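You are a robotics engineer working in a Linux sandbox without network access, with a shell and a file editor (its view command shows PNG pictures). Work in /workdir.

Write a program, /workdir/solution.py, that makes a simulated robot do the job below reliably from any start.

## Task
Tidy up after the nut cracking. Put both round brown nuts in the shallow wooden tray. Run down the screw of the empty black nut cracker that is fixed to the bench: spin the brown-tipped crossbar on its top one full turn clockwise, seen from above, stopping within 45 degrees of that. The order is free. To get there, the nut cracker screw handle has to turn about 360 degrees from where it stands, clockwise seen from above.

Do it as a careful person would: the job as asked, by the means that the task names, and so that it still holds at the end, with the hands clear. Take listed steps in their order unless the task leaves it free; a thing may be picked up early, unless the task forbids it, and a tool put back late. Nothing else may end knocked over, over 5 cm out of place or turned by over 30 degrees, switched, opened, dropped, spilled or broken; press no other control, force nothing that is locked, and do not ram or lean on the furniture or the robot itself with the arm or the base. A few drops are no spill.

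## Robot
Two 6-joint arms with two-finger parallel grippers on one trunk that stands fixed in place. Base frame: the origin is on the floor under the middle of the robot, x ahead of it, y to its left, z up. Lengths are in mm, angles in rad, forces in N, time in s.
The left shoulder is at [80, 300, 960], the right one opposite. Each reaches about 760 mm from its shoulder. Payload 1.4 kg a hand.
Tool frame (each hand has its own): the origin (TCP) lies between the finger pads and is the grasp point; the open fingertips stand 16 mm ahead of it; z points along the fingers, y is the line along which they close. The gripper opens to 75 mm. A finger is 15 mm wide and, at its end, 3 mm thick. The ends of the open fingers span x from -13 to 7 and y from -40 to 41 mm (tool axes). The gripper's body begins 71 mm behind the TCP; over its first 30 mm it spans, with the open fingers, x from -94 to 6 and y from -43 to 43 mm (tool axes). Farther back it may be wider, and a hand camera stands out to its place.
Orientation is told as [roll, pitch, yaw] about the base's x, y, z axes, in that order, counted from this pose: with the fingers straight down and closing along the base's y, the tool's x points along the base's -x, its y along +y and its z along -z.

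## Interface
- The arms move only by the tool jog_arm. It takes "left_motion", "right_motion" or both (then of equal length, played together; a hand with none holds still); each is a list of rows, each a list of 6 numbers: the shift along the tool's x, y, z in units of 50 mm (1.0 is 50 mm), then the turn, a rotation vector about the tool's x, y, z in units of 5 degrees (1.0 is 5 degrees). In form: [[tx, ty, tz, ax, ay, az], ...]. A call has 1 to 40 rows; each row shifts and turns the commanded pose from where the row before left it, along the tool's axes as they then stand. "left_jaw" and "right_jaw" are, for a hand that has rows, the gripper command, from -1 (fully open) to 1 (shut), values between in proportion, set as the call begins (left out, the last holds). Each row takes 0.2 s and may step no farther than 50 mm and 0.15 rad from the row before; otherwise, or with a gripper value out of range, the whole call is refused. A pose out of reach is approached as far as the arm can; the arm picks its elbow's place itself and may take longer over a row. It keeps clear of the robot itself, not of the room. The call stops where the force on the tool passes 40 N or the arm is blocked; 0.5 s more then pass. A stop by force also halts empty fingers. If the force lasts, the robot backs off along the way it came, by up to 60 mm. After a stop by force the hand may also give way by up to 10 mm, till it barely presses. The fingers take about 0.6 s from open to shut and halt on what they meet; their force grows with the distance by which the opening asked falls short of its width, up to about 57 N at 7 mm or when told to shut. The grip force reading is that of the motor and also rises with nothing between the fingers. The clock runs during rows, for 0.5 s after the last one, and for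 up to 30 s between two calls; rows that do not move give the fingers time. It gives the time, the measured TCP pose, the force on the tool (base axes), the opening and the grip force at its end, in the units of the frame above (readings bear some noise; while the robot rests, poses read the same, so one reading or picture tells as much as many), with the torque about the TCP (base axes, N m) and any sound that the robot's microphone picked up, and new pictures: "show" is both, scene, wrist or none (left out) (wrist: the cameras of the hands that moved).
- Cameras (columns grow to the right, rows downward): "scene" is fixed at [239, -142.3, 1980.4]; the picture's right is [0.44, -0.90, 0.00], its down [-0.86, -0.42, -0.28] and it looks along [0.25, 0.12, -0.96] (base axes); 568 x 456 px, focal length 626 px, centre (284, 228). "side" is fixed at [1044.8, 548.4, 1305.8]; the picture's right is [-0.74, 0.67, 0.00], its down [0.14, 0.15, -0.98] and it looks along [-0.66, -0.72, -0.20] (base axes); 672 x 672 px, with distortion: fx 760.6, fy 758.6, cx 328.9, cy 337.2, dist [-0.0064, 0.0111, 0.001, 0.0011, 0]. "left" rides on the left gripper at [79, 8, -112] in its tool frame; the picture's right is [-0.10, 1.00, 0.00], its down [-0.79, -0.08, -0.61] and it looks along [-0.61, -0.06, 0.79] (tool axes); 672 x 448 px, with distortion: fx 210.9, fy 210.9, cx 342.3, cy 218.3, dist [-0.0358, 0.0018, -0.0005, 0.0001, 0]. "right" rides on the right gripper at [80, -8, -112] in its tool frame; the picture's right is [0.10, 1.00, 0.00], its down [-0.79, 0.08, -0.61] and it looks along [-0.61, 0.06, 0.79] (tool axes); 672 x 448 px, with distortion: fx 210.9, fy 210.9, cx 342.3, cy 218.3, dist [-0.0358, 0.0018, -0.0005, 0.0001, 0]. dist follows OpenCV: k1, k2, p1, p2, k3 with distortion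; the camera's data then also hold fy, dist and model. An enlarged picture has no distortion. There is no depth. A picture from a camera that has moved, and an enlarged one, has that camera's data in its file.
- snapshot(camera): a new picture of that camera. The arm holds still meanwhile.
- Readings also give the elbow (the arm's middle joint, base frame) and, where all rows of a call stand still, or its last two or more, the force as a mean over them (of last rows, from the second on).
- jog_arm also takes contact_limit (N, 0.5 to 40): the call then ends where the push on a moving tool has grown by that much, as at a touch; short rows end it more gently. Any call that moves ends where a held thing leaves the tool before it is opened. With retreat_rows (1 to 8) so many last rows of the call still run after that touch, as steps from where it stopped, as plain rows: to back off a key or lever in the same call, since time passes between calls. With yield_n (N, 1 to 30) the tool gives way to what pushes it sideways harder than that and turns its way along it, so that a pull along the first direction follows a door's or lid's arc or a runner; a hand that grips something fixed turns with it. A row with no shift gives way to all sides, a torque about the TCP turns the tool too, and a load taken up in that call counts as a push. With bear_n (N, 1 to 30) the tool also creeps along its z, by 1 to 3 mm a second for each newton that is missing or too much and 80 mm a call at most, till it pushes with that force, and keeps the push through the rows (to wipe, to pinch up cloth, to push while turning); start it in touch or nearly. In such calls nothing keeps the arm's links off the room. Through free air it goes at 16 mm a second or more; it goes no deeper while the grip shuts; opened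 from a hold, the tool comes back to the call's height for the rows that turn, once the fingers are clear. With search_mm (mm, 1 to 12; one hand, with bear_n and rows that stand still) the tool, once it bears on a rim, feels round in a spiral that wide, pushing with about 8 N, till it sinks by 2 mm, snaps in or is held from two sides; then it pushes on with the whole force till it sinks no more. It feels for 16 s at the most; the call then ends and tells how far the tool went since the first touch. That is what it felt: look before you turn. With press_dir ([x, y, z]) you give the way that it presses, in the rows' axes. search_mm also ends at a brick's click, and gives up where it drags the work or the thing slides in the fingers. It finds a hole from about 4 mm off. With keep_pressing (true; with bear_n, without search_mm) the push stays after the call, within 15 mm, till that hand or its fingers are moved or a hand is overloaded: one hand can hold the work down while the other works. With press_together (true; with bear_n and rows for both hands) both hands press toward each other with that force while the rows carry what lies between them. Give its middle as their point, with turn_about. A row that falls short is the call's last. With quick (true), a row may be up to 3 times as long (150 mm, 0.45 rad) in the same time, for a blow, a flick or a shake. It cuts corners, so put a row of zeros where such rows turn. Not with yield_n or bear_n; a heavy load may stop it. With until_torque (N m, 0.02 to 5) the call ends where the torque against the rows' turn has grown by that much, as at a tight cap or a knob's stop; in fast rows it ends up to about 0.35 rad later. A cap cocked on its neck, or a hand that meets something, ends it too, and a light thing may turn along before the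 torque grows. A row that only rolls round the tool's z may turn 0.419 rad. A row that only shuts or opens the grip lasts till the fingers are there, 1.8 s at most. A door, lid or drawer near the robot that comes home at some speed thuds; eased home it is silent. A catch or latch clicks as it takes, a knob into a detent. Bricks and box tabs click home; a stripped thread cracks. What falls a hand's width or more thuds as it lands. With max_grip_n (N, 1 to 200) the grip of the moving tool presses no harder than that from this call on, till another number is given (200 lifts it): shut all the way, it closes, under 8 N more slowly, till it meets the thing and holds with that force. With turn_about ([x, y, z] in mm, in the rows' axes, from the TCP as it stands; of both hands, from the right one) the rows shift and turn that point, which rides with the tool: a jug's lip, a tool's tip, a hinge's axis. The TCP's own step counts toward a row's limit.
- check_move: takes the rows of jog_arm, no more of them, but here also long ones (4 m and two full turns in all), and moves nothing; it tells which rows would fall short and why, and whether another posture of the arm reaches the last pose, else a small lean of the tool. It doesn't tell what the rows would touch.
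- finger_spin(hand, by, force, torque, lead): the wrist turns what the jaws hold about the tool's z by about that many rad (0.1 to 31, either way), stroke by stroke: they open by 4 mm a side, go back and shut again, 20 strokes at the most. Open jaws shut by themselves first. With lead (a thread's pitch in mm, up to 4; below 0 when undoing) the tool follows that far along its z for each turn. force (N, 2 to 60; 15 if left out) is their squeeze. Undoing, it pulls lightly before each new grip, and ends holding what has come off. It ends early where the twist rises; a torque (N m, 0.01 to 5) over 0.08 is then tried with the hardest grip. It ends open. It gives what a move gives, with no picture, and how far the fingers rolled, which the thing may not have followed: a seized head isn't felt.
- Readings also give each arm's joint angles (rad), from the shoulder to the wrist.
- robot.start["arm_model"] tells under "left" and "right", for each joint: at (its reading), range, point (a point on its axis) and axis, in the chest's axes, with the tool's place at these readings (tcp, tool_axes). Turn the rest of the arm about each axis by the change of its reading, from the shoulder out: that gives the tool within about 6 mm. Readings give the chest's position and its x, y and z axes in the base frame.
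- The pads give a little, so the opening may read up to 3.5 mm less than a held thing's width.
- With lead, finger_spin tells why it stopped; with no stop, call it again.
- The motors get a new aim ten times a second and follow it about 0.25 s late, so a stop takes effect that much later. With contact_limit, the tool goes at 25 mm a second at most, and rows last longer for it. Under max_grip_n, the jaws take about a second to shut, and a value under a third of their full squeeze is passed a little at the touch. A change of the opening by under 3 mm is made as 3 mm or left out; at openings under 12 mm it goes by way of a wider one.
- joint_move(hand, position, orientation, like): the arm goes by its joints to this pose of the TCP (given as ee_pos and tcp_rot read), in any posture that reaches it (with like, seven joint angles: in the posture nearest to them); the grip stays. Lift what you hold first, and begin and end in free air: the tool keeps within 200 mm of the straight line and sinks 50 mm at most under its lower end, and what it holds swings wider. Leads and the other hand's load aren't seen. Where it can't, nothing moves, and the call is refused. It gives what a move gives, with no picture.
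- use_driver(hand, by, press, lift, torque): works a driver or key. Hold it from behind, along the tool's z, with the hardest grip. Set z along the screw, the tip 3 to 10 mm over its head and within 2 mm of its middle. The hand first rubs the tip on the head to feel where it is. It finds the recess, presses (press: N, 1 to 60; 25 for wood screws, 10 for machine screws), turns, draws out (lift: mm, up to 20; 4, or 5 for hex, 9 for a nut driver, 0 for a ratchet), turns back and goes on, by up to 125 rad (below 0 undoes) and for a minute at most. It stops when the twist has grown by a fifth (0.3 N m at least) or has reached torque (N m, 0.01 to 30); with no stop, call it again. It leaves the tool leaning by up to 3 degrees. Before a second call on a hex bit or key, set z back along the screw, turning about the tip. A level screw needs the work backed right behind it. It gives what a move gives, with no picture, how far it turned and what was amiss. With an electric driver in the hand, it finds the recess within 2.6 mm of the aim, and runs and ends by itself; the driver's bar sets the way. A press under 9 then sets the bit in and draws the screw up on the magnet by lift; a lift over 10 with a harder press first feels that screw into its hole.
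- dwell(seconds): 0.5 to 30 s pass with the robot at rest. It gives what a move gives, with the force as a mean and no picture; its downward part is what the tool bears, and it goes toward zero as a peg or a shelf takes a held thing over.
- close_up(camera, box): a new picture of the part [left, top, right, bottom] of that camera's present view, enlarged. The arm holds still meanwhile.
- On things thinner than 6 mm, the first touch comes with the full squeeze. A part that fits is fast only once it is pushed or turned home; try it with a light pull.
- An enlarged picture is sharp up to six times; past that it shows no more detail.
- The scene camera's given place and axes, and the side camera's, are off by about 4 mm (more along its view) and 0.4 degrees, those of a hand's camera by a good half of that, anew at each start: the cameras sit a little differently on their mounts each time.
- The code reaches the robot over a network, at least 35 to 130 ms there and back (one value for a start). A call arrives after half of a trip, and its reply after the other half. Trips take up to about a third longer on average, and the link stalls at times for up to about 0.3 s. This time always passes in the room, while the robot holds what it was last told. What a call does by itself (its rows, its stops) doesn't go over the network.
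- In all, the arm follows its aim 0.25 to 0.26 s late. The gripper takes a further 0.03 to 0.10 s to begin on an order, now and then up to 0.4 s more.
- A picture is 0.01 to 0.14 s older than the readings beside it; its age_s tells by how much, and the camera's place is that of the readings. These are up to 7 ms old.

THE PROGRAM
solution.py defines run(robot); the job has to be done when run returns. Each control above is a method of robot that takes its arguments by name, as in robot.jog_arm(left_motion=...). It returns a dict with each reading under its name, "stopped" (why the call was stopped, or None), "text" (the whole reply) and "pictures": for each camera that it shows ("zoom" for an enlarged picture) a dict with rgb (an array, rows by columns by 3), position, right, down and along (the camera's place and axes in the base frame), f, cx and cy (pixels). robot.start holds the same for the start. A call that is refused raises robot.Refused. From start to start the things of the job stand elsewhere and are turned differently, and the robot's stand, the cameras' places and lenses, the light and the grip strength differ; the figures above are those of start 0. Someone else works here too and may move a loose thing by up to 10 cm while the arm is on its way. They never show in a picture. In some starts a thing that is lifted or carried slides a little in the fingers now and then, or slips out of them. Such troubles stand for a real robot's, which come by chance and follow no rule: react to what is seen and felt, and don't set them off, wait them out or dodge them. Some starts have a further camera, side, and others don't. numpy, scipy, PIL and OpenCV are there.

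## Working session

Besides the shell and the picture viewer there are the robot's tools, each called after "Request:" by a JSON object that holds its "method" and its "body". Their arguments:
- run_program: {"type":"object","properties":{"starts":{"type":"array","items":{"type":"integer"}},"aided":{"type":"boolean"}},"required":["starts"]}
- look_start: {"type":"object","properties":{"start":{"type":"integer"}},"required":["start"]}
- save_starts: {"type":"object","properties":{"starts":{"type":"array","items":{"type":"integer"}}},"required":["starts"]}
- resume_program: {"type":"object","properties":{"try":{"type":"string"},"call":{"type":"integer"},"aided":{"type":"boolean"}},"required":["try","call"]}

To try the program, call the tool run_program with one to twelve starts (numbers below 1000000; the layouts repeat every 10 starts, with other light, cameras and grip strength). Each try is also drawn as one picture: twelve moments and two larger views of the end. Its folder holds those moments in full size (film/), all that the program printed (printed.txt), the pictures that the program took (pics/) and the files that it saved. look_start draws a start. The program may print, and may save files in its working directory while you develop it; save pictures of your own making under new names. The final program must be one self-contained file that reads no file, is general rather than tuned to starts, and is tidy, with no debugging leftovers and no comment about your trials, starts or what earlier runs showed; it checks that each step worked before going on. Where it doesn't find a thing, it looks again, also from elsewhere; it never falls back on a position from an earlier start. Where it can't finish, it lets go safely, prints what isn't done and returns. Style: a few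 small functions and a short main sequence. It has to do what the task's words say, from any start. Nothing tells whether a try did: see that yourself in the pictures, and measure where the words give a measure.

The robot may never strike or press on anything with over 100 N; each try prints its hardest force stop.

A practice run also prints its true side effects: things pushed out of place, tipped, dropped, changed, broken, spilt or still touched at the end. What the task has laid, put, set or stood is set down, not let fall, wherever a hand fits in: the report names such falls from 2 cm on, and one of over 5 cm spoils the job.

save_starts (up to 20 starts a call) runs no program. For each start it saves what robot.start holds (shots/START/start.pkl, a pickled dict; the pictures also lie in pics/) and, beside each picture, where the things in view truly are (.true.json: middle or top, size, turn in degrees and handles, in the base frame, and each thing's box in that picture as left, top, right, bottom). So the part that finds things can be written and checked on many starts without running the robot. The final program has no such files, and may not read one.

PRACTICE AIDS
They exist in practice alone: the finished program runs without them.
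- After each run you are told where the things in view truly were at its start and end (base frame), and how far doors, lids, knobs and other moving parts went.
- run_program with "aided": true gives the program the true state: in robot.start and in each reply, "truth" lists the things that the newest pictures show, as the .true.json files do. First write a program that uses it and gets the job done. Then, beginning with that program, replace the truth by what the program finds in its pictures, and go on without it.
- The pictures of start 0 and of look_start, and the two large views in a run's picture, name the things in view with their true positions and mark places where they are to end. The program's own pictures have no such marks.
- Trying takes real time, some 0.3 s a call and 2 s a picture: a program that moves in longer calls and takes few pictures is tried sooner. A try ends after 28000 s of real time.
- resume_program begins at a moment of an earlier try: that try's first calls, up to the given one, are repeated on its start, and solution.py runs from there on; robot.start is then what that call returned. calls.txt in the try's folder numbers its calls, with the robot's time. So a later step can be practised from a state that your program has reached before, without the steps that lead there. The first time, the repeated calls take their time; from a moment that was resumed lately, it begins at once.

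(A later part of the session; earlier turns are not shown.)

```bash
cd /workdir; cat dev/sol.py
```

```text
"""Puts both nuts in the tray, then runs the nut cracker's screw down by one turn.

Lengths are in mm, angles in degrees. A pose is (x, y, z, heading, tilt), where the tilt
leans the fingers from straight down toward the heading.
"""
from itertools import product

import cv2
import numpy as np
from scipy.spatial.transform import Rotation

BENCH = 880.0
NUT_Z, CUP_Z, RIM_Z, BAR_Z = BENCH + 11.5, BENCH + 22, BENCH + 25, BENCH + 154
TRAY_FLOOR, PLATE = 4.5, 12.0
UP = np.array([0.0, 0.0, 1.0])
DOWN = np.diag([-1.0, 1.0, -1.0])
HOLD = np.array([0.0, 0.0, 8.0])         # tool frame: a held nut's middle,
FINGERTIP = np.array([0.0, 0.0, 14.0])   # the point that pushes the crossbar
TIP_CORNER = np.array([7.0, 0.0, 16.0])  # and the fingers' ends as the hand's camera sees them
OPENING, LIFT = 38.0, 40.0
PUSH_TILT = 78.0


class Trouble(Exception):
    """A step did not work out."""


# ---------------------------------------------------------------- geometry

def unit(angle):
    return np.array([np.cos(np.radians(angle)), np.sin(np.radians(angle)), 0.0])


def bearing(v):
    return np.degrees(np.arctan2(v[1], v[0]))


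def normal(v):
    return v / np.linalg.norm(v, axis=-1, keepdims=True)


def at_height(p, z):
    return np.array([p[0], p[1], z], float)


def within(point, middle, yaw, half_length, half_width):
    return abs((point - middle) @ unit(yaw)) < half_length and abs((point - middle) @ unit(yaw + 90)) < half_width


def attitude(pose):
    """The tool's axes, as columns, for a pose or an array of poses."""
    angles = np.reshape(pose, (-1, 5))[:, [4, 3]] * [-1, 1]
    return (Rotation.from_euler("yz", angles, degrees=True).as_matrix() @ DOWN).reshape(np.shape(pose)[:-1] + (3, 3))


def pose_with(tool_point, point, heading, tilt):
    """The pose that brings a point of the tool frame to a point of the room."""
    pose = np.array([*point, heading, tilt], float)
    return shifted(pose, along=-tool_point)


def shifted(pose, along=(0, 0, 0), rise=0.0):
    """The pose moved along its own axes and upward."""
    moved = np.array(pose, float)
    moved[..., :3] += attitude(pose) @ np.asarray(along, float) + rise * UP
    return moved


def above(pose, height):
    """The pose about so much higher, and drawn back a little, which spares the arm's reach."""
    return shifted(pose, (0, 0, -0.4 * height), rise=0.72 * height)


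# ---------------------------------------------------------------- pictures

def project(pic, points):
    v = np.asarray(points, float) - pic["position"]
    depth = np.maximum(v @ pic["along"], 1e-6)
    return np.stack([pic["cx"] + pic["f"] * (v @ pic["right"]) / depth,
                     pic["cy"] + pic["f"] * (v @ pic["down"]) / depth], -1)


def with_shades(pic):
    """Adds maps of logarithmic colour ratios, whose steps hardly depend on the light."""
    r, g, b = cv2.split(np.log(cv2.GaussianBlur(pic["rgb"].astype(np.float32), (0, 0), 0.8) + 2))
    return dict(pic, red=r - g, brown=r + 0.35 * b - 1.45 * g, dark=-g / 2)


def with_wood(pic, hub, sample=None):
    """Adds a map of what has the colour of the bench round the cracker, taken from this or a wider picture."""
    red, dark = (pic[shade] - np.median(flat_view(sample or pic, shade, at_height(hub, BENCH), unit(0), unit(90), 140))
                 for shade in ("red", "dark"))
    return dict(pic, wood=((-0.08 < red) & (red < 0.14) & (dark < 0.35 + 3 * red)).astype(np.float32))


def zoom(robot, camera, point, half):
    """An enlarged picture of what lies round a point, given as the camera stood at the start."""
    pic = robot.start["pictures"][camera]
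    size = np.array(pic["rgb"].shape[1::-1])
    margin = half * pic["f"] / ((point - pic["position"]) @ pic["along"])
    middle = np.clip(project(pic, point), 0, size)
    box = np.clip([middle - margin, middle + margin], 0, size).astype(int)
    return with_shades(robot.close_up(camera=camera, box=box.ravel().tolist())["pictures"]["zoom"])


def panorama(robot, camera, n=3):
    """The camera's whole view, n times enlarged."""
    whole = robot.start["pictures"][camera]
    size = np.array(whole["rgb"].shape[1::-1])
    f, cx, cy = (n * whole[key] for key in ("f", "cx", "cy"))
    rgb = np.zeros((n * size[1], n * size[0], 3), np.uint8)
    for cell in map(np.array, product(range(n), repeat=2)):
        box = np.clip([cell * size // n - 3, (cell + 1) * size // n + 3], 0, size)
        tile = robot.close_up(camera=camera, box=box.ravel().tolist())["pictures"]["zoom"]
        k = f / tile["f"]
        place = np.array([[k, 0, cx - 0.5 - k * (tile["cx"] - 0.5)], [0, k, cy - 0.5 - k * (tile["cy"] - 0.5)]])
        cv2.warpAffine(tile["rgb"], place, rgb.shape[1::-1], rgb, borderMode=cv2.BORDER_TRANSPARENT)
    return with_shades(dict(tile, rgb=rgb, f=f, cx=cx, cy=cy))


def flat_view(pic, shade, middle, across, down, half):
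    """The picture laid on a plane: pixel (half + i, half + j) shows middle + i * across + j * down."""
    lens = np.array([[pic["f"], 0, pic["cx"] - 0.5], [0, pic["f"], pic["cy"] - 0.5], [0, 0, 1]])
    axes = np.array([pic["right"], pic["down"], pic["along"]])
    corner = middle - half * (across + down) - pic["position"]
    return cv2.warpPerspective(pic[shade], lens @ axes @ np.column_stack([across, down, corner]), (2 * half + 1,) * 2,
                               flags=cv2.INTER_LINEAR | cv2.WARP_INVERSE_MAP, borderMode=cv2.BORDER_REPLICATE)


def patch(view, x, y, width, height):
    """For each pixel, the mean over a box that lies (x, y) away from it."""
    return np.roll(cv2.blur(view, (width, height)), (-y, -x), (0, 1))


# ---------------------------------------------------------------- finding things

def best_fit(pic, match, middle, span, yaws):
    """The score, place and yaw of the best match on the level plane through middle."""
    best = -np.inf, None, None
    for yaw in yaws:
        def view(shade, z=middle[2]):
            return flat_view(pic, shade, at_height(middle, z), unit(yaw), unit(yaw + 90), span + 95)

        _, top, _, (i, j) = cv2.minMaxLoc(match(view)[95:-95, 95:-95])
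        if top > best[0]:
            best = top, middle + (i - span) * unit(yaw) + (j - span) * unit(yaw + 90), float(yaw)
    return best


def bar_match(view):
    """Two brown tips that stand out from what is round them, with grey metal between them."""
    brown, red, ends = view("brown"), view("red"), []
    for s in (-1, 1):
        tip_brown, tip_red = (patch(v, 54 * s, 0, 29, 13) for v in (brown, red))
        steps = [tip_brown - patch(brown, *box) for box in ((54 * s, -15, 29, 7), (54 * s, 15, 29, 7), (80 * s, 0, 7, 15))]
        steps += [(tip_red - patch(red, *box)) / 2 for box in ((22 * s, 0, 29, 7), (0, 0, 17, 17))]
        ends.append(sum(np.minimum(step / 0.15, 1 + step) for step in steps) / 5)
    return np.minimum(*ends)


def cracker_match(view):
    """The crossbar, above a cup that is darker and greyer than the plate round it."""
    cup = [patch(v, 0, 0, 61, 61) - patch(v, 0, 0, 141, 141) for v in (view("dark", CUP_Z), -2 * view("red", CUP_Z))]
    return bar_match(view) * np.clip(np.minimum(*cup) / 0.13, 0, 1)


def tray_match(view):
    """Straight edges along what is not hidden of the rim's four sides, round a floor of wood."""
    dark, wood, sides = view("dark"), view("wood"), []
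    clear = (cv2.blur(wood, (11, 11)) > 0.6).astype(np.float32)
    for axis, away, size in ((1, 73, (1, 85)), (0, 53, (125, 1))):
        slope = np.clip((np.roll(dark, 1, axis) - np.roll(dark, -1, axis)) / 0.06, -1, 1)
        line = cv2.dilate(np.abs(cv2.blur(slope * clear, size)), np.ones((3, 3)))
        line = np.minimum(1, (line + 0.1) / (cv2.blur(clear, size) + 0.2))
        sides += [np.roll(line, away, axis), np.roll(line, -away, axis)]
    return (np.min(sides, 0) + np.mean(sides, 0)) / 2 * np.minimum(1, patch(wood, 0, 0, 141, 101) / 0.6)


def frame_yaw(pic, hub):
    """The side of the screw on which the black frame hides the most wood; cup and screw count neither way."""
    foot, wood = at_height(hub, BENCH), pic["wood"].copy()
    for radius, low, high in ((43, 10, 30), (18, 30, 165)):
        rims = [foot + radius * unit(a) + z * UP for a in range(0, 360, 20) for z in (low, high)]
        cv2.fillConvexPoly(wood, cv2.convexHull(project(pic, rims).astype(np.int32)), 0.5)
    column = [(54, y, z) for y in (-8, 0, 8) for z in range(16, 110, 6)]
    arm = [(x, y, 111) for y in (-8, 0, 8) for x in range(20, 50, 6)]
    screws = [(x, y, 13) for x in (-40, 62) for y in (-48, 48)] * 3
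    yaws = np.arange(0, 360, 2)
    points = foot + np.array(column + arm + screws) @ np.array([[unit(a), unit(a + 90), UP] for a in yaws])
    seen = cv2.remap(wood, (project(pic, points) - 0.5).astype(np.float32), None, cv2.INTER_LINEAR).mean(1)
    return float(yaws[np.argmin(seen + np.roll(seen, 1) + np.roll(seen, -1))])


def ellipse(half_width, half_height, angles):
    return np.array([(unit(a)[:2] * [half_width, half_height], unit(a)[:2]) for a in angles])


# Outlines are rows of a point and its outward normal, across and down as a camera sees them.
NUT_TOP = ellipse(12.1, 12.1, range(0, 360, 12))
NUT_SIDE = ellipse(12.1, 12.5, [a + side for side in (0, 180) for a in (-60, -24, -16, -8, 0, 0, 8, 16, 24, 60, 80, 100)])
POST_SIDE = np.array([((s * x, y), (s * nx, ny)) for s in (-1, 1) for x, y, nx, ny in
                      2 * [(3, -8, 0, -1), (8, -8, 0, -1), (13.5, 27, 0, -1), (10, 59, 0, 1), (13.5, 58, 0, 1)]
                      + [(10.6, y, 1, 0) for y in range(-5, 22, 5)] + [(15.6, y, 1, 0) for y in range(30, 57, 5)]])


def fingers_side(opening):
    edge = ([(-0.5, y, -1, 0) for y in range(-16, -3, 2)] + [(3 - y / 2, y, 0.9, 0.45) for y in range(-14, -1, 2)]
            + 3 * [(1.6, 0, 0, 1)])
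    return np.array([((s * (x + opening / 2), y), (s * nx, ny)) for s in (-1, 1) for x, y, nx, ny in edge])


def outline_fit(pic, shade, guess, outline, span, sizes=(1.0,), rolls=(0,)):
    """The score and place of the outline's best fit near guess; its size tells how far off it is."""
    ray, half, best = guess - pic["position"], 2 * span + 150, (-np.inf, None)
    for roll in rolls:
        across = Rotation.from_rotvec(np.radians(roll) * normal(ray)).apply(normal(np.cross(ray, UP))) / 2
        down = np.cross(normal(ray), across)
        view = cv2.GaussianBlur(flat_view(pic, shade, guess, across, down, half), (0, 0), 1.2)
        for size in sizes:
            inner, outer = (np.array([cv2.getRectSubPix(view, (4 * span + 1,) * 2, tuple(half + 2 * size * p + s * n))
                                      for p, n in outline]) for s in (-2.4, 2.4))
            _, top, _, (i, j) = cv2.minMaxLoc(np.tanh((inner - outer) / 0.2).mean(0))
            if top > best[0]:
                best = top, pic["position"] + (ray + (i - 2 * span) * across + (j - 2 * span) * down) / size
    return best


def find_nuts(pic, hub, span=450):
    """The places of the two nuts, or of as many as can be seen."""
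    middle = at_height(hub, NUT_Z)
    view = flat_view(pic, "brown", middle, unit(0), unit(90), span)
    blobs, fits, nuts = patch(view, 0, 0, 19, 19) - patch(view, 0, 0, 45, 45), [], []
    for _ in range(80):
        i, j = cv2.minMaxLoc(blobs)[3]
        cv2.circle(blobs, (i, j), 16, -1, -1)
        fits.append(outline_fit(pic, "brown", middle + [i - span, j - span, 0], NUT_TOP, 8))
    for score, point in sorted(fits, key=lambda fit: -fit[0]):
        ray = point - pic["position"]
        nut = point + ray * (NUT_Z - point[2]) / ray[2]
        if score > 0.53 and all(np.linalg.norm(nut - other) > 18 for other in nuts):
            nuts.append(nut)
    return nuts[:2]


class Bench:
    """What is known of the things on the bench."""

    def __init__(self, robot, hands):
        self.robot, self.hands = robot, hands
        self.hub = self.bar = self.frame = self.tray = self.tray_yaw = self.camera = self.pic = None
        self.nuts, self.placed, self.turned = [], [], 0.0

    def cameras(self):
        """The cameras to try in turn, each from elsewhere or with the arms elsewhere."""
        for aside in (0, 170):
            for hand in self.hands:
                hand.park(self, aside)
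            yield "scene"
        if "side" in self.robot.start["pictures"]:
            yield "side"

    def survey(self):
        """Looks until the cracker, the tray and a loose nut or both nuts have been seen."""
        tray_seen = False
        for camera in self.cameras():
            pic = panorama(self.robot, camera)
            if self.hub is None and not self.find_cracker(pic):
                continue
            tray_seen = tray_seen or self.find_tray(camera, pic)
            if tray_seen:
                self.nuts = self.with_hidden([self.settled(nut) for nut in find_nuts(pic, self.hub)])
                if self.loose_nuts() or len(self.nuts) == 2:
                    return
        raise Trouble(f"cannot see {'both nuts' if tray_seen else 'the cracker' if self.hub is None else 'the tray'}")

    def with_hidden(self, seen):
        """Adds the nuts that a hand's camera saw lying in the tray and that this view does not show."""
        unseen = [nut for nut in self.placed if self.in_tray(nut) and all(np.linalg.norm(nut - other) > 24 for other in seen)]
        return (seen + unseen[:max(0, len(self.placed) - sum(map(self.in_tray, seen)))])[:2]

    def find_cracker(self, pic):
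        score, hub, bar = best_fit(pic, cracker_match, np.array([650, 0, BAR_Z]), 520, range(0, 180, 6))
        if score > 0.5:
            _, self.hub, self.bar = best_fit(pic, bar_match, hub, 8, bar + np.arange(-8, 9))
            self.frame = frame_yaw(with_wood(pic, hub), self.hub)
        return score > 0.5

    def find_tray(self, camera, pic):
        pic = with_wood(pic, self.hub)
        score, tray, yaw = best_fit(pic, tray_match, at_height(self.hub, RIM_Z), 450, range(0, 180, 2))
        if score > 0.66:
            self.tray, self.tray_yaw, self.camera, self.pic = tray, yaw, camera, pic
        return score > 0.66

    def tray_moved(self):
        """Whether what the hand leaves visible of the tray no longer looks as it did."""
        now = with_wood(zoom(self.robot, self.camera, self.tray, 130), self.hub, self.pic)
        fine, clear = [], 1
        for pic in (self.pic, now):
            dark, wood = (flat_view(pic, shade, self.tray, unit(self.tray_yaw), unit(self.tray_yaw + 90), 80)[20:-20]
                          for shade in ("dark", "wood"))
            fine.append(cv2.GaussianBlur(dark, (0, 0), 1) - cv2.GaussianBlur(dark, (0, 0), 3))
            clear = clear * (cv2.blur(wood, (15, 15)) > 0.95)
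        return clear.mean() > 0.1 and np.corrcoef(fine[0][clear > 0], fine[1][clear > 0])[0, 1] < 0.45

    def follow_bar(self, expected=0.0):
        """Measures the crossbar and adds what it has turned, taken within 90 degrees of what is expected."""
        for camera in self.cameras():
            score, _, bar = best_fit(zoom(self.robot, camera, self.hub, 130), bar_match, self.hub, 12, range(0, 180, 2))
< truncated lines 311-377 >
...stretch - 130)


def best_hold(hand, nut, solids, from_above=False):
    """The merit (spare mm, less a little for awkwardness) and the pose of the best way to a nut's place.

    The hand comes along its fingers, or from above.
    """
    ways = np.array(list(product(range(-60, 61, 10), (20, 26, 32, 37, 41, 44, 47, 50))))
    poses = shifted(np.array([[*nut, bearing(nut - hand.base) + turn, tilt] for turn, tilt in ways]), -HOLD)
    near = np.array([above(poses, 0.6 * d) if from_above else shifted(poses, (0, 0, -d)) for d in (0, 30, 70)])
    spare = np.minimum(room(near, solids) - [[0], [0], [8]], spare_reach(hand, near)).min(0)
    merit = np.minimum(spare, 18) - 0.03 * np.abs(ways[:, 0]) - 0.05 * np.abs(ways[:, 1] - 38)
    return merit.max(), poses[merit.argmax()]


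def best_tray_spot(hand, bench, solids):
    """The merit and pose for setting a nut in the tray; the first leaves a good place, beside or before it, free."""
    offsets = np.array([x * unit(bench.tray_yaw) + y * unit(bench.tray_yaw + 90)
                        for x, y in product(range(-45, 46, 15), range(-24, 25, 12))])
    merits, poses = zip(*(best_hold(hand, bench.settled(bench.tray + off), solids, True) for off in offsets))
    merits = merits - 0.03 * np.linalg.norm(offsets, axis=1)
    inside = [nut for nut in bench.nuts if bench.in_tray(nut)]
    for nut in inside:
        merits[np.linalg.norm((bench.tray + offsets - nut)[:, :2], axis=1) < 35] = -99
    if not inside:
        apart, outward = offsets[:, None] - offsets, bearing(bench.tray - hand.base)
        fits = (np.abs(apart @ unit(outward + 90)) > 44) | (apart @ unit(outward) > 44)
        merits = np.minimum(merits, np.where(fits, merits, -99).max(1)) + 0.01 * merits
    return merits.max(), poses[merits.argmax()]


def best_drop_off(hand, bench, solids):
    """The merit and pose for setting a nut down: in the tray, or else on the bench for the other hand."""
    options = [best_tray_spot(hand, bench, solids)]
    other, = (h for h in bench.hands if h is not hand)
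    if options[0][0] < 6:
        onward = best_tray_spot(other, bench, solids)[0]
        for radius, angle in product((105, 125, 145), range(0, 360, 12)):
            spot = at_height(bench.hub + radius * unit(angle), NUT_Z)
            bare = flat_view(bench.pic, "wood", at_height(spot, BENCH), unit(0), unit(90), 25).mean() > 0.9
            if bare and not within(spot, bench.tray, bench.tray_yaw, 105, 85):
                merit, pose = best_hold(hand, spot, solids, True)
                options.append((min(merit, best_hold(other, spot, solids)[0], onward) - 6, pose))
    return max(options, key=lambda option: option[0])


def best_pick(bench):
    """The hand, loose nut and pose with which both taking and setting down go best."""
    plans = []
    for hand, nut in product(bench.hands, bench.loose_nuts()):
        merit, pose = best_hold(hand, nut, bench.solids(but=nut))
        if merit > -4:
            plans.append((min(merit, best_drop_off(hand, bench, bench.solids(but=nut))[0]), hand, nut, pose))
    if not plans or max(plan[0] for plan in plans) < -8:
        raise Trouble("no hand can bring a nut to the tray")
    return max(plans, key=lambda plan: plan[0])[1:]


def route(hand, goal, solids, rises=(0, 70, 140)):
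    """A short way to the goal, by one bend, that keeps clear of the solids."""
    start = hand.pose
    steps = np.arange(-210, 211, 35)
    bends = (start + goal) / 2 + np.array([(x, y, z, 0, 0) for x, y, z in product(steps, steps, rises)])
    paths = np.concatenate([np.linspace(start, bends, 12), np.linspace(bends, goal, 12)])
    lack = np.maximum(25 - np.minimum(room(paths, solids), spare_reach(hand, paths) + 15), 0)
    cost = np.linalg.norm(np.diff(paths[..., :3], axis=0), axis=-1).sum(0) + (lack ** 2).sum(0) / 4
    return [bends[cost.argmin()], goal]


# ---------------------------------------------------------------- moving

class Hand:
    """One arm. Its offset is how far its readings are off from the places that the survey gives."""

    def __init__(self, robot, side):
        self.robot, self.side, self.reply = robot, side, robot.start
        self.base = np.add(robot.start["chest position"], [60, 300 if side == "left" else -300, 0])
        self.offset, self.camera_error, self.parked_at = np.zeros(3), np.zeros(3), None
        self.first_place, self.first_axes = self.read("ee_pos"), self.axes

    def read(self, name):
        return np.array(self.reply[f"{self.side}_{name}"])

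    @property
    def axes(self):
        return Rotation.from_euler("xyz", self.read("tcp_rot")).as_matrix() @ DOWN

    @property
    def pose(self):
        heading = bearing(self.axes[:, 1]) - 90
        tilt = np.degrees(np.arctan2(self.axes[:, 2] @ unit(heading), -self.axes[2, 2]))
        return np.array([*(self.read("ee_pos") - self.offset), (heading + 180) % 360 - 180, tilt])

    @property
    def holding(self):
        return 18 < self.read("gripper_width") < 30

    def jog(self, rows, **options):
        self.parked_at = None
        self.reply = self.robot.jog_arm(**{f"{self.side}_motion": np.asarray(rows).tolist()}, **options)

    def grip(self, opening):
        self.jog(np.zeros((4, 6)), max_grip_n=30, **{f"{self.side}_jaw": 1 - 2 * opening / 75})

    def follow(self, path):
        """One call through these poses, counted from where the hand reads to be; tells how far off it ends."""
        last, axes, rows = self.pose, self.axes, []
        for pose in path:
            turn = Rotation.from_matrix(axes.T @ attitude(pose)).as_rotvec(degrees=True)
            turn *= min(1, 8 / (np.linalg.norm(turn) + 1e-9))
            rows.append([*(axes.T @ (pose - last)[:3] / 50), *(turn / 5)])
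            last, axes = pose, axes @ Rotation.from_rotvec(turn, degrees=True).as_matrix()
        self.jog(rows)
        off = np.linalg.norm((self.pose - last)[:3])
        if self.reply["stopped"] or off > 50:
            raise Trouble(f"the {self.side} hand was held up ({self.reply['stopped'] or f'{off:.0f} mm short'})")
        return off

    def go(self, goals, step, tolerance=np.inf):
        """Moves from goal to goal in short stretches, each of which makes up for the give of the joints."""
        path = [self.pose]
        for goal in goals:
            count = int(max(np.linalg.norm((goal - path[-1])[:3]) / step, np.linalg.norm((goal - path[-1])[3:]) / 4)) + 1
            path += list(np.linspace(path[-1], goal, count + 1)[1:])
        for rows in np.array_split(np.arange(1, len(path)), 1 + (len(path) - 2) // 6):
            lag = self.pose - path[rows[0] - 1]
            off = self.follow([path[i] + lag * (rows[-1] - i) / len(rows) for i in rows])
        for _ in range(3):
            if off > tolerance and "out of reach" not in self.reply["text"]:
                self.follow([path[-1] + 0.25 * (self.pose - path[-1])] * 2)
                off = np.linalg.norm((self.pose - path[-1])[:3])
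        return off

    def park(self, bench, aside=0):
        if self.parked_at != aside:
            if self.pose[2] < RIM_Z + 25:
                self.go([shifted(self.pose, (0, 0, -15), rise=30 if bench.solids() else 90)], 10, 12)
            place = self.base + [230 - aside / 2, np.sign(self.base[1]) * aside, 60]
            self.go(route(self, np.array([*place, 0, 30]), bench.solids()), 20)
            self.parked_at = aside

    def close_up(self, point, half):
        """An enlarged picture from the hand's camera, round a point given as the arm reads."""
        seen_from_start = self.first_place + self.first_axes @ self.axes.T @ (point - self.read("ee_pos"))
        return zoom(self.robot, self.side, seen_from_start, half)

    def calibrate(self):
        """Learns from its own fingertips how far, across its view, the hand's camera is off."""
        tips = self.read("ee_pos") + self.axes @ TIP_CORNER
        pic = self.close_up(tips, 40)
        score, found = outline_fit(pic, "dark", tips, fingers_side(self.read("gripper_width")), 7, (0.98, 1.01, 1.04), (-2, 0, 2))
        ray = normal(tips - pic["position"])
        if score > 0.6:
            self.camera_error = self.axes.T @ (found - tips - ray * ((found - tips) @ ray))

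    def sight(self, point, shade, outline, span, rolls=(0,)):
        """Finds a thing near this point with the hand's camera and takes the difference as the arm's offset."""
        guess = point + self.offset + self.axes @ self.camera_error
        pic = self.close_up(guess, span + np.abs(outline).max() + 5)
        score, found = outline_fit(pic, shade, guess, outline, span, np.arange(0.88, 1.14, 0.01), rolls)
        if score > 0.45:
            self.offset = self.offset + found - guess
        return score > 0.45


# ---------------------------------------------------------------- the job

def pick(hand, bench, nut, pose):
    """Closes in on a nut by the hand's camera, grips it and lifts it."""
    hand.grip(OPENING)
    hand.go(route(hand, shifted(pose, (0, 0, -70)), bench.solids()), 20, 6)
    hand.calibrate()
    for span, goal in ((32, shifted(pose, (0, 0, -25))), (12, shifted(pose, rise=4)), (8, shifted(pose, rise=4))):
        if not hand.sight(nut, "brown", NUT_SIDE, span):
            raise Trouble("the nut is not where it was seen")
        if np.linalg.norm((hand.pose - goal)[:3]) > 3:
            hand.go([goal], 5, 3)
    if hand.go([pose], 3, 4.5) > 8:
        raise Trouble("the fingers do not get round the nut")
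    hand.offset[2] += hand.pose[2] - pose[2]
    hand.grip(0)
    if not hand.holding:
        raise Trouble("the nut was not gripped")
    bench.nuts = [other for other in bench.nuts if other is not nut]
    hand.go([shifted(pose, (0, 0, -LIFT / np.cos(np.radians(pose[4]))))], 6, 8)


def carry(hand, bench, pose):
    """Brings the held nut, low over the bench, above its place."""
    if hand.holding:
        height = NUT_Z + LIFT - bench.settled(shifted(pose, HOLD)[:3])[2]
        hand.go(route(hand, above(pose, height), bench.solids(), rises=(0,)), 7, 6)
    if not hand.holding:
        raise Trouble("the nut slipped out")


def lower(hand, pose):
    """Whether the held nut comes down to its place."""
    return hand.go([shifted(pose, rise=-2)], 4, 5) < 14


def release(hand):
    hand.grip(OPENING)
    hand.go([above(hand.pose, 45)], 9, 10)


def put(hand, bench):
    """Sets the held nut down and looks whether it lies there."""
    _, pose = best_drop_off(hand, bench, bench.solids())
    carry(hand, bench, pose)
    if bench.tray_moved():
        raise Trouble("the tray is not where it was seen")
    if not lower(hand, pose):
        hand.go([above(pose, LIFT)], 5, 8)
        raise Trouble("something is in the nut's way")
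    release(hand)
    place = bench.settled(shifted(pose, HOLD)[:3])
    bench.nuts.append(place)
    if bench.in_tray(place) and hand.sight(place, "brown", NUT_SIDE, 12):
        bench.placed.append(place)


def put_back(hand, bench, pose):
    """Sets a nut that is still held down where it was taken."""
    if hand.holding:
        hand.go(route(hand, above(pose, LIFT), bench.solids(), rises=(0,)), 7, 5)
        lower(hand, pose)
        release(hand)


def tidy_nuts(bench):
    for _ in range(12):
        bench.survey()
        if not bench.loose_nuts():
            return
        hand, nut, pose = best_pick(bench)
        try:
            pick(hand, bench, nut, pose)
            put(hand, bench)
        except Trouble as trouble:
            print("Trying again:", trouble)
            put_back(hand, bench, pose)
    raise Trouble("too many tries")


def pushing(hand, bench, angle, gap=0.0, back=0.0):
    """The pose with the shut fingers behind an end of the crossbar; its angle counts clockwise from the arm's side.

    Right of the screw the fingers turn with the bar, as its end would else wedge against their taper.
    """
    bar = bearing(hand.base - bench.hub) - angle
    heading = bearing(bench.hub - hand.base) + np.clip(10 - 0.6 * angle, 0, 35)
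    tip = bench.hub + 53 * unit(bar) + (9 + 0.2 * max(0, -angle) + gap) * unit(bar + 90) - back * unit(heading)
    return pose_with(FINGERTIP, tip - 6 * UP, heading, PUSH_TILT)


def best_stroke(bench):
    """The hand and the angles for the next push: the nearer hand, unless the other reaches better."""
    strokes = []
    for hand in bench.hands:
        start = (bearing(hand.base - bench.hub) - bench.bar + 52) % 180 - 52
        end = min(start + 360 - bench.turned, 140 if start > 30 else start + 100)
        reach = spare_reach(hand, np.array([pushing(hand, bench, start, 26), pushing(hand, bench, end)])).min()
        strokes.append((min(reach, 0) - np.linalg.norm(bench.hub - hand.base) / 4, hand, start, end))
    return max(strokes, key=lambda stroke: stroke[0])[1:]


def sight_screw(hand, bench):
    """Finds the screw's post with the hand's camera, from one of several places above the crossbar."""
    for turn, back, rise in ((0, 45, 42), (-20, 65, 55), (20, 25, 42)):
        heading = bearing(bench.hub - hand.base) + turn
        over = pose_with(FINGERTIP, bench.hub - back * unit(heading) + rise * UP, heading, PUSH_TILT)
        hand.go([*route(hand, shifted(over, (0, 0, -70)), bench.solids()), over], 20, 5)
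        if hand.sight(bench.hub, "dark", POST_SIDE, 35, range(-6, 7, 3)):
            return
    raise Trouble("the hand's camera does not see the cracker")


def push_bar(hand, bench, start, end):
    """Pushes one end of the crossbar round with shut fingers and draws them away."""
    hand.grip(0)
    sight_screw(hand, bench)
    outside = pushing(hand, bench, start, 26, 90)
    hand.go([shifted(outside, rise=48), outside], 15, 4)
    try:
        hand.go([pushing(hand, bench, start, 26)], 8, 3)
        hand.go([pushing(hand, bench, angle) for angle in np.linspace(start, end, 2 + int((end - start) / 8))], 5, 4)
    except Trouble as trouble:
        print("Pushing again:", trouble)
    hand.go([shifted(hand.pose, hand.axes.T @ unit(bearing(hand.base - bench.hub) - end + 90) * 14)], 7)
    hand.go([shifted(hand.pose, (0, 0, -100))], 12)


def turn_screw(bench):
    if bench.hub is None:
        raise Trouble("cannot see the cracker")
    bench.follow_bar()
    for _ in range(12):
        if bench.turned > 342:
            return
        hand, start, end = best_stroke(bench)
        push_bar(hand, bench, start, end)
        bench.follow_bar((end - start) / 2)
    raise Trouble(f"it has turned by only {bench.turned:.0f} degrees")


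def withdraw(bench):
    for hand in bench.hands:
        hand.park(bench)


def run(robot):
    bench = Bench(robot, [Hand(robot, side) for side in ("left", "right")])
    for step, what in ((tidy_nuts, "putting both nuts in the tray"), (turn_screw, "running the screw down"),
                       (withdraw, "taking the hands away")):
        try:
            step(bench)
        except (Trouble, robot.Refused) as trouble:
            print(f"Not done: {what} ({trouble}).")
```

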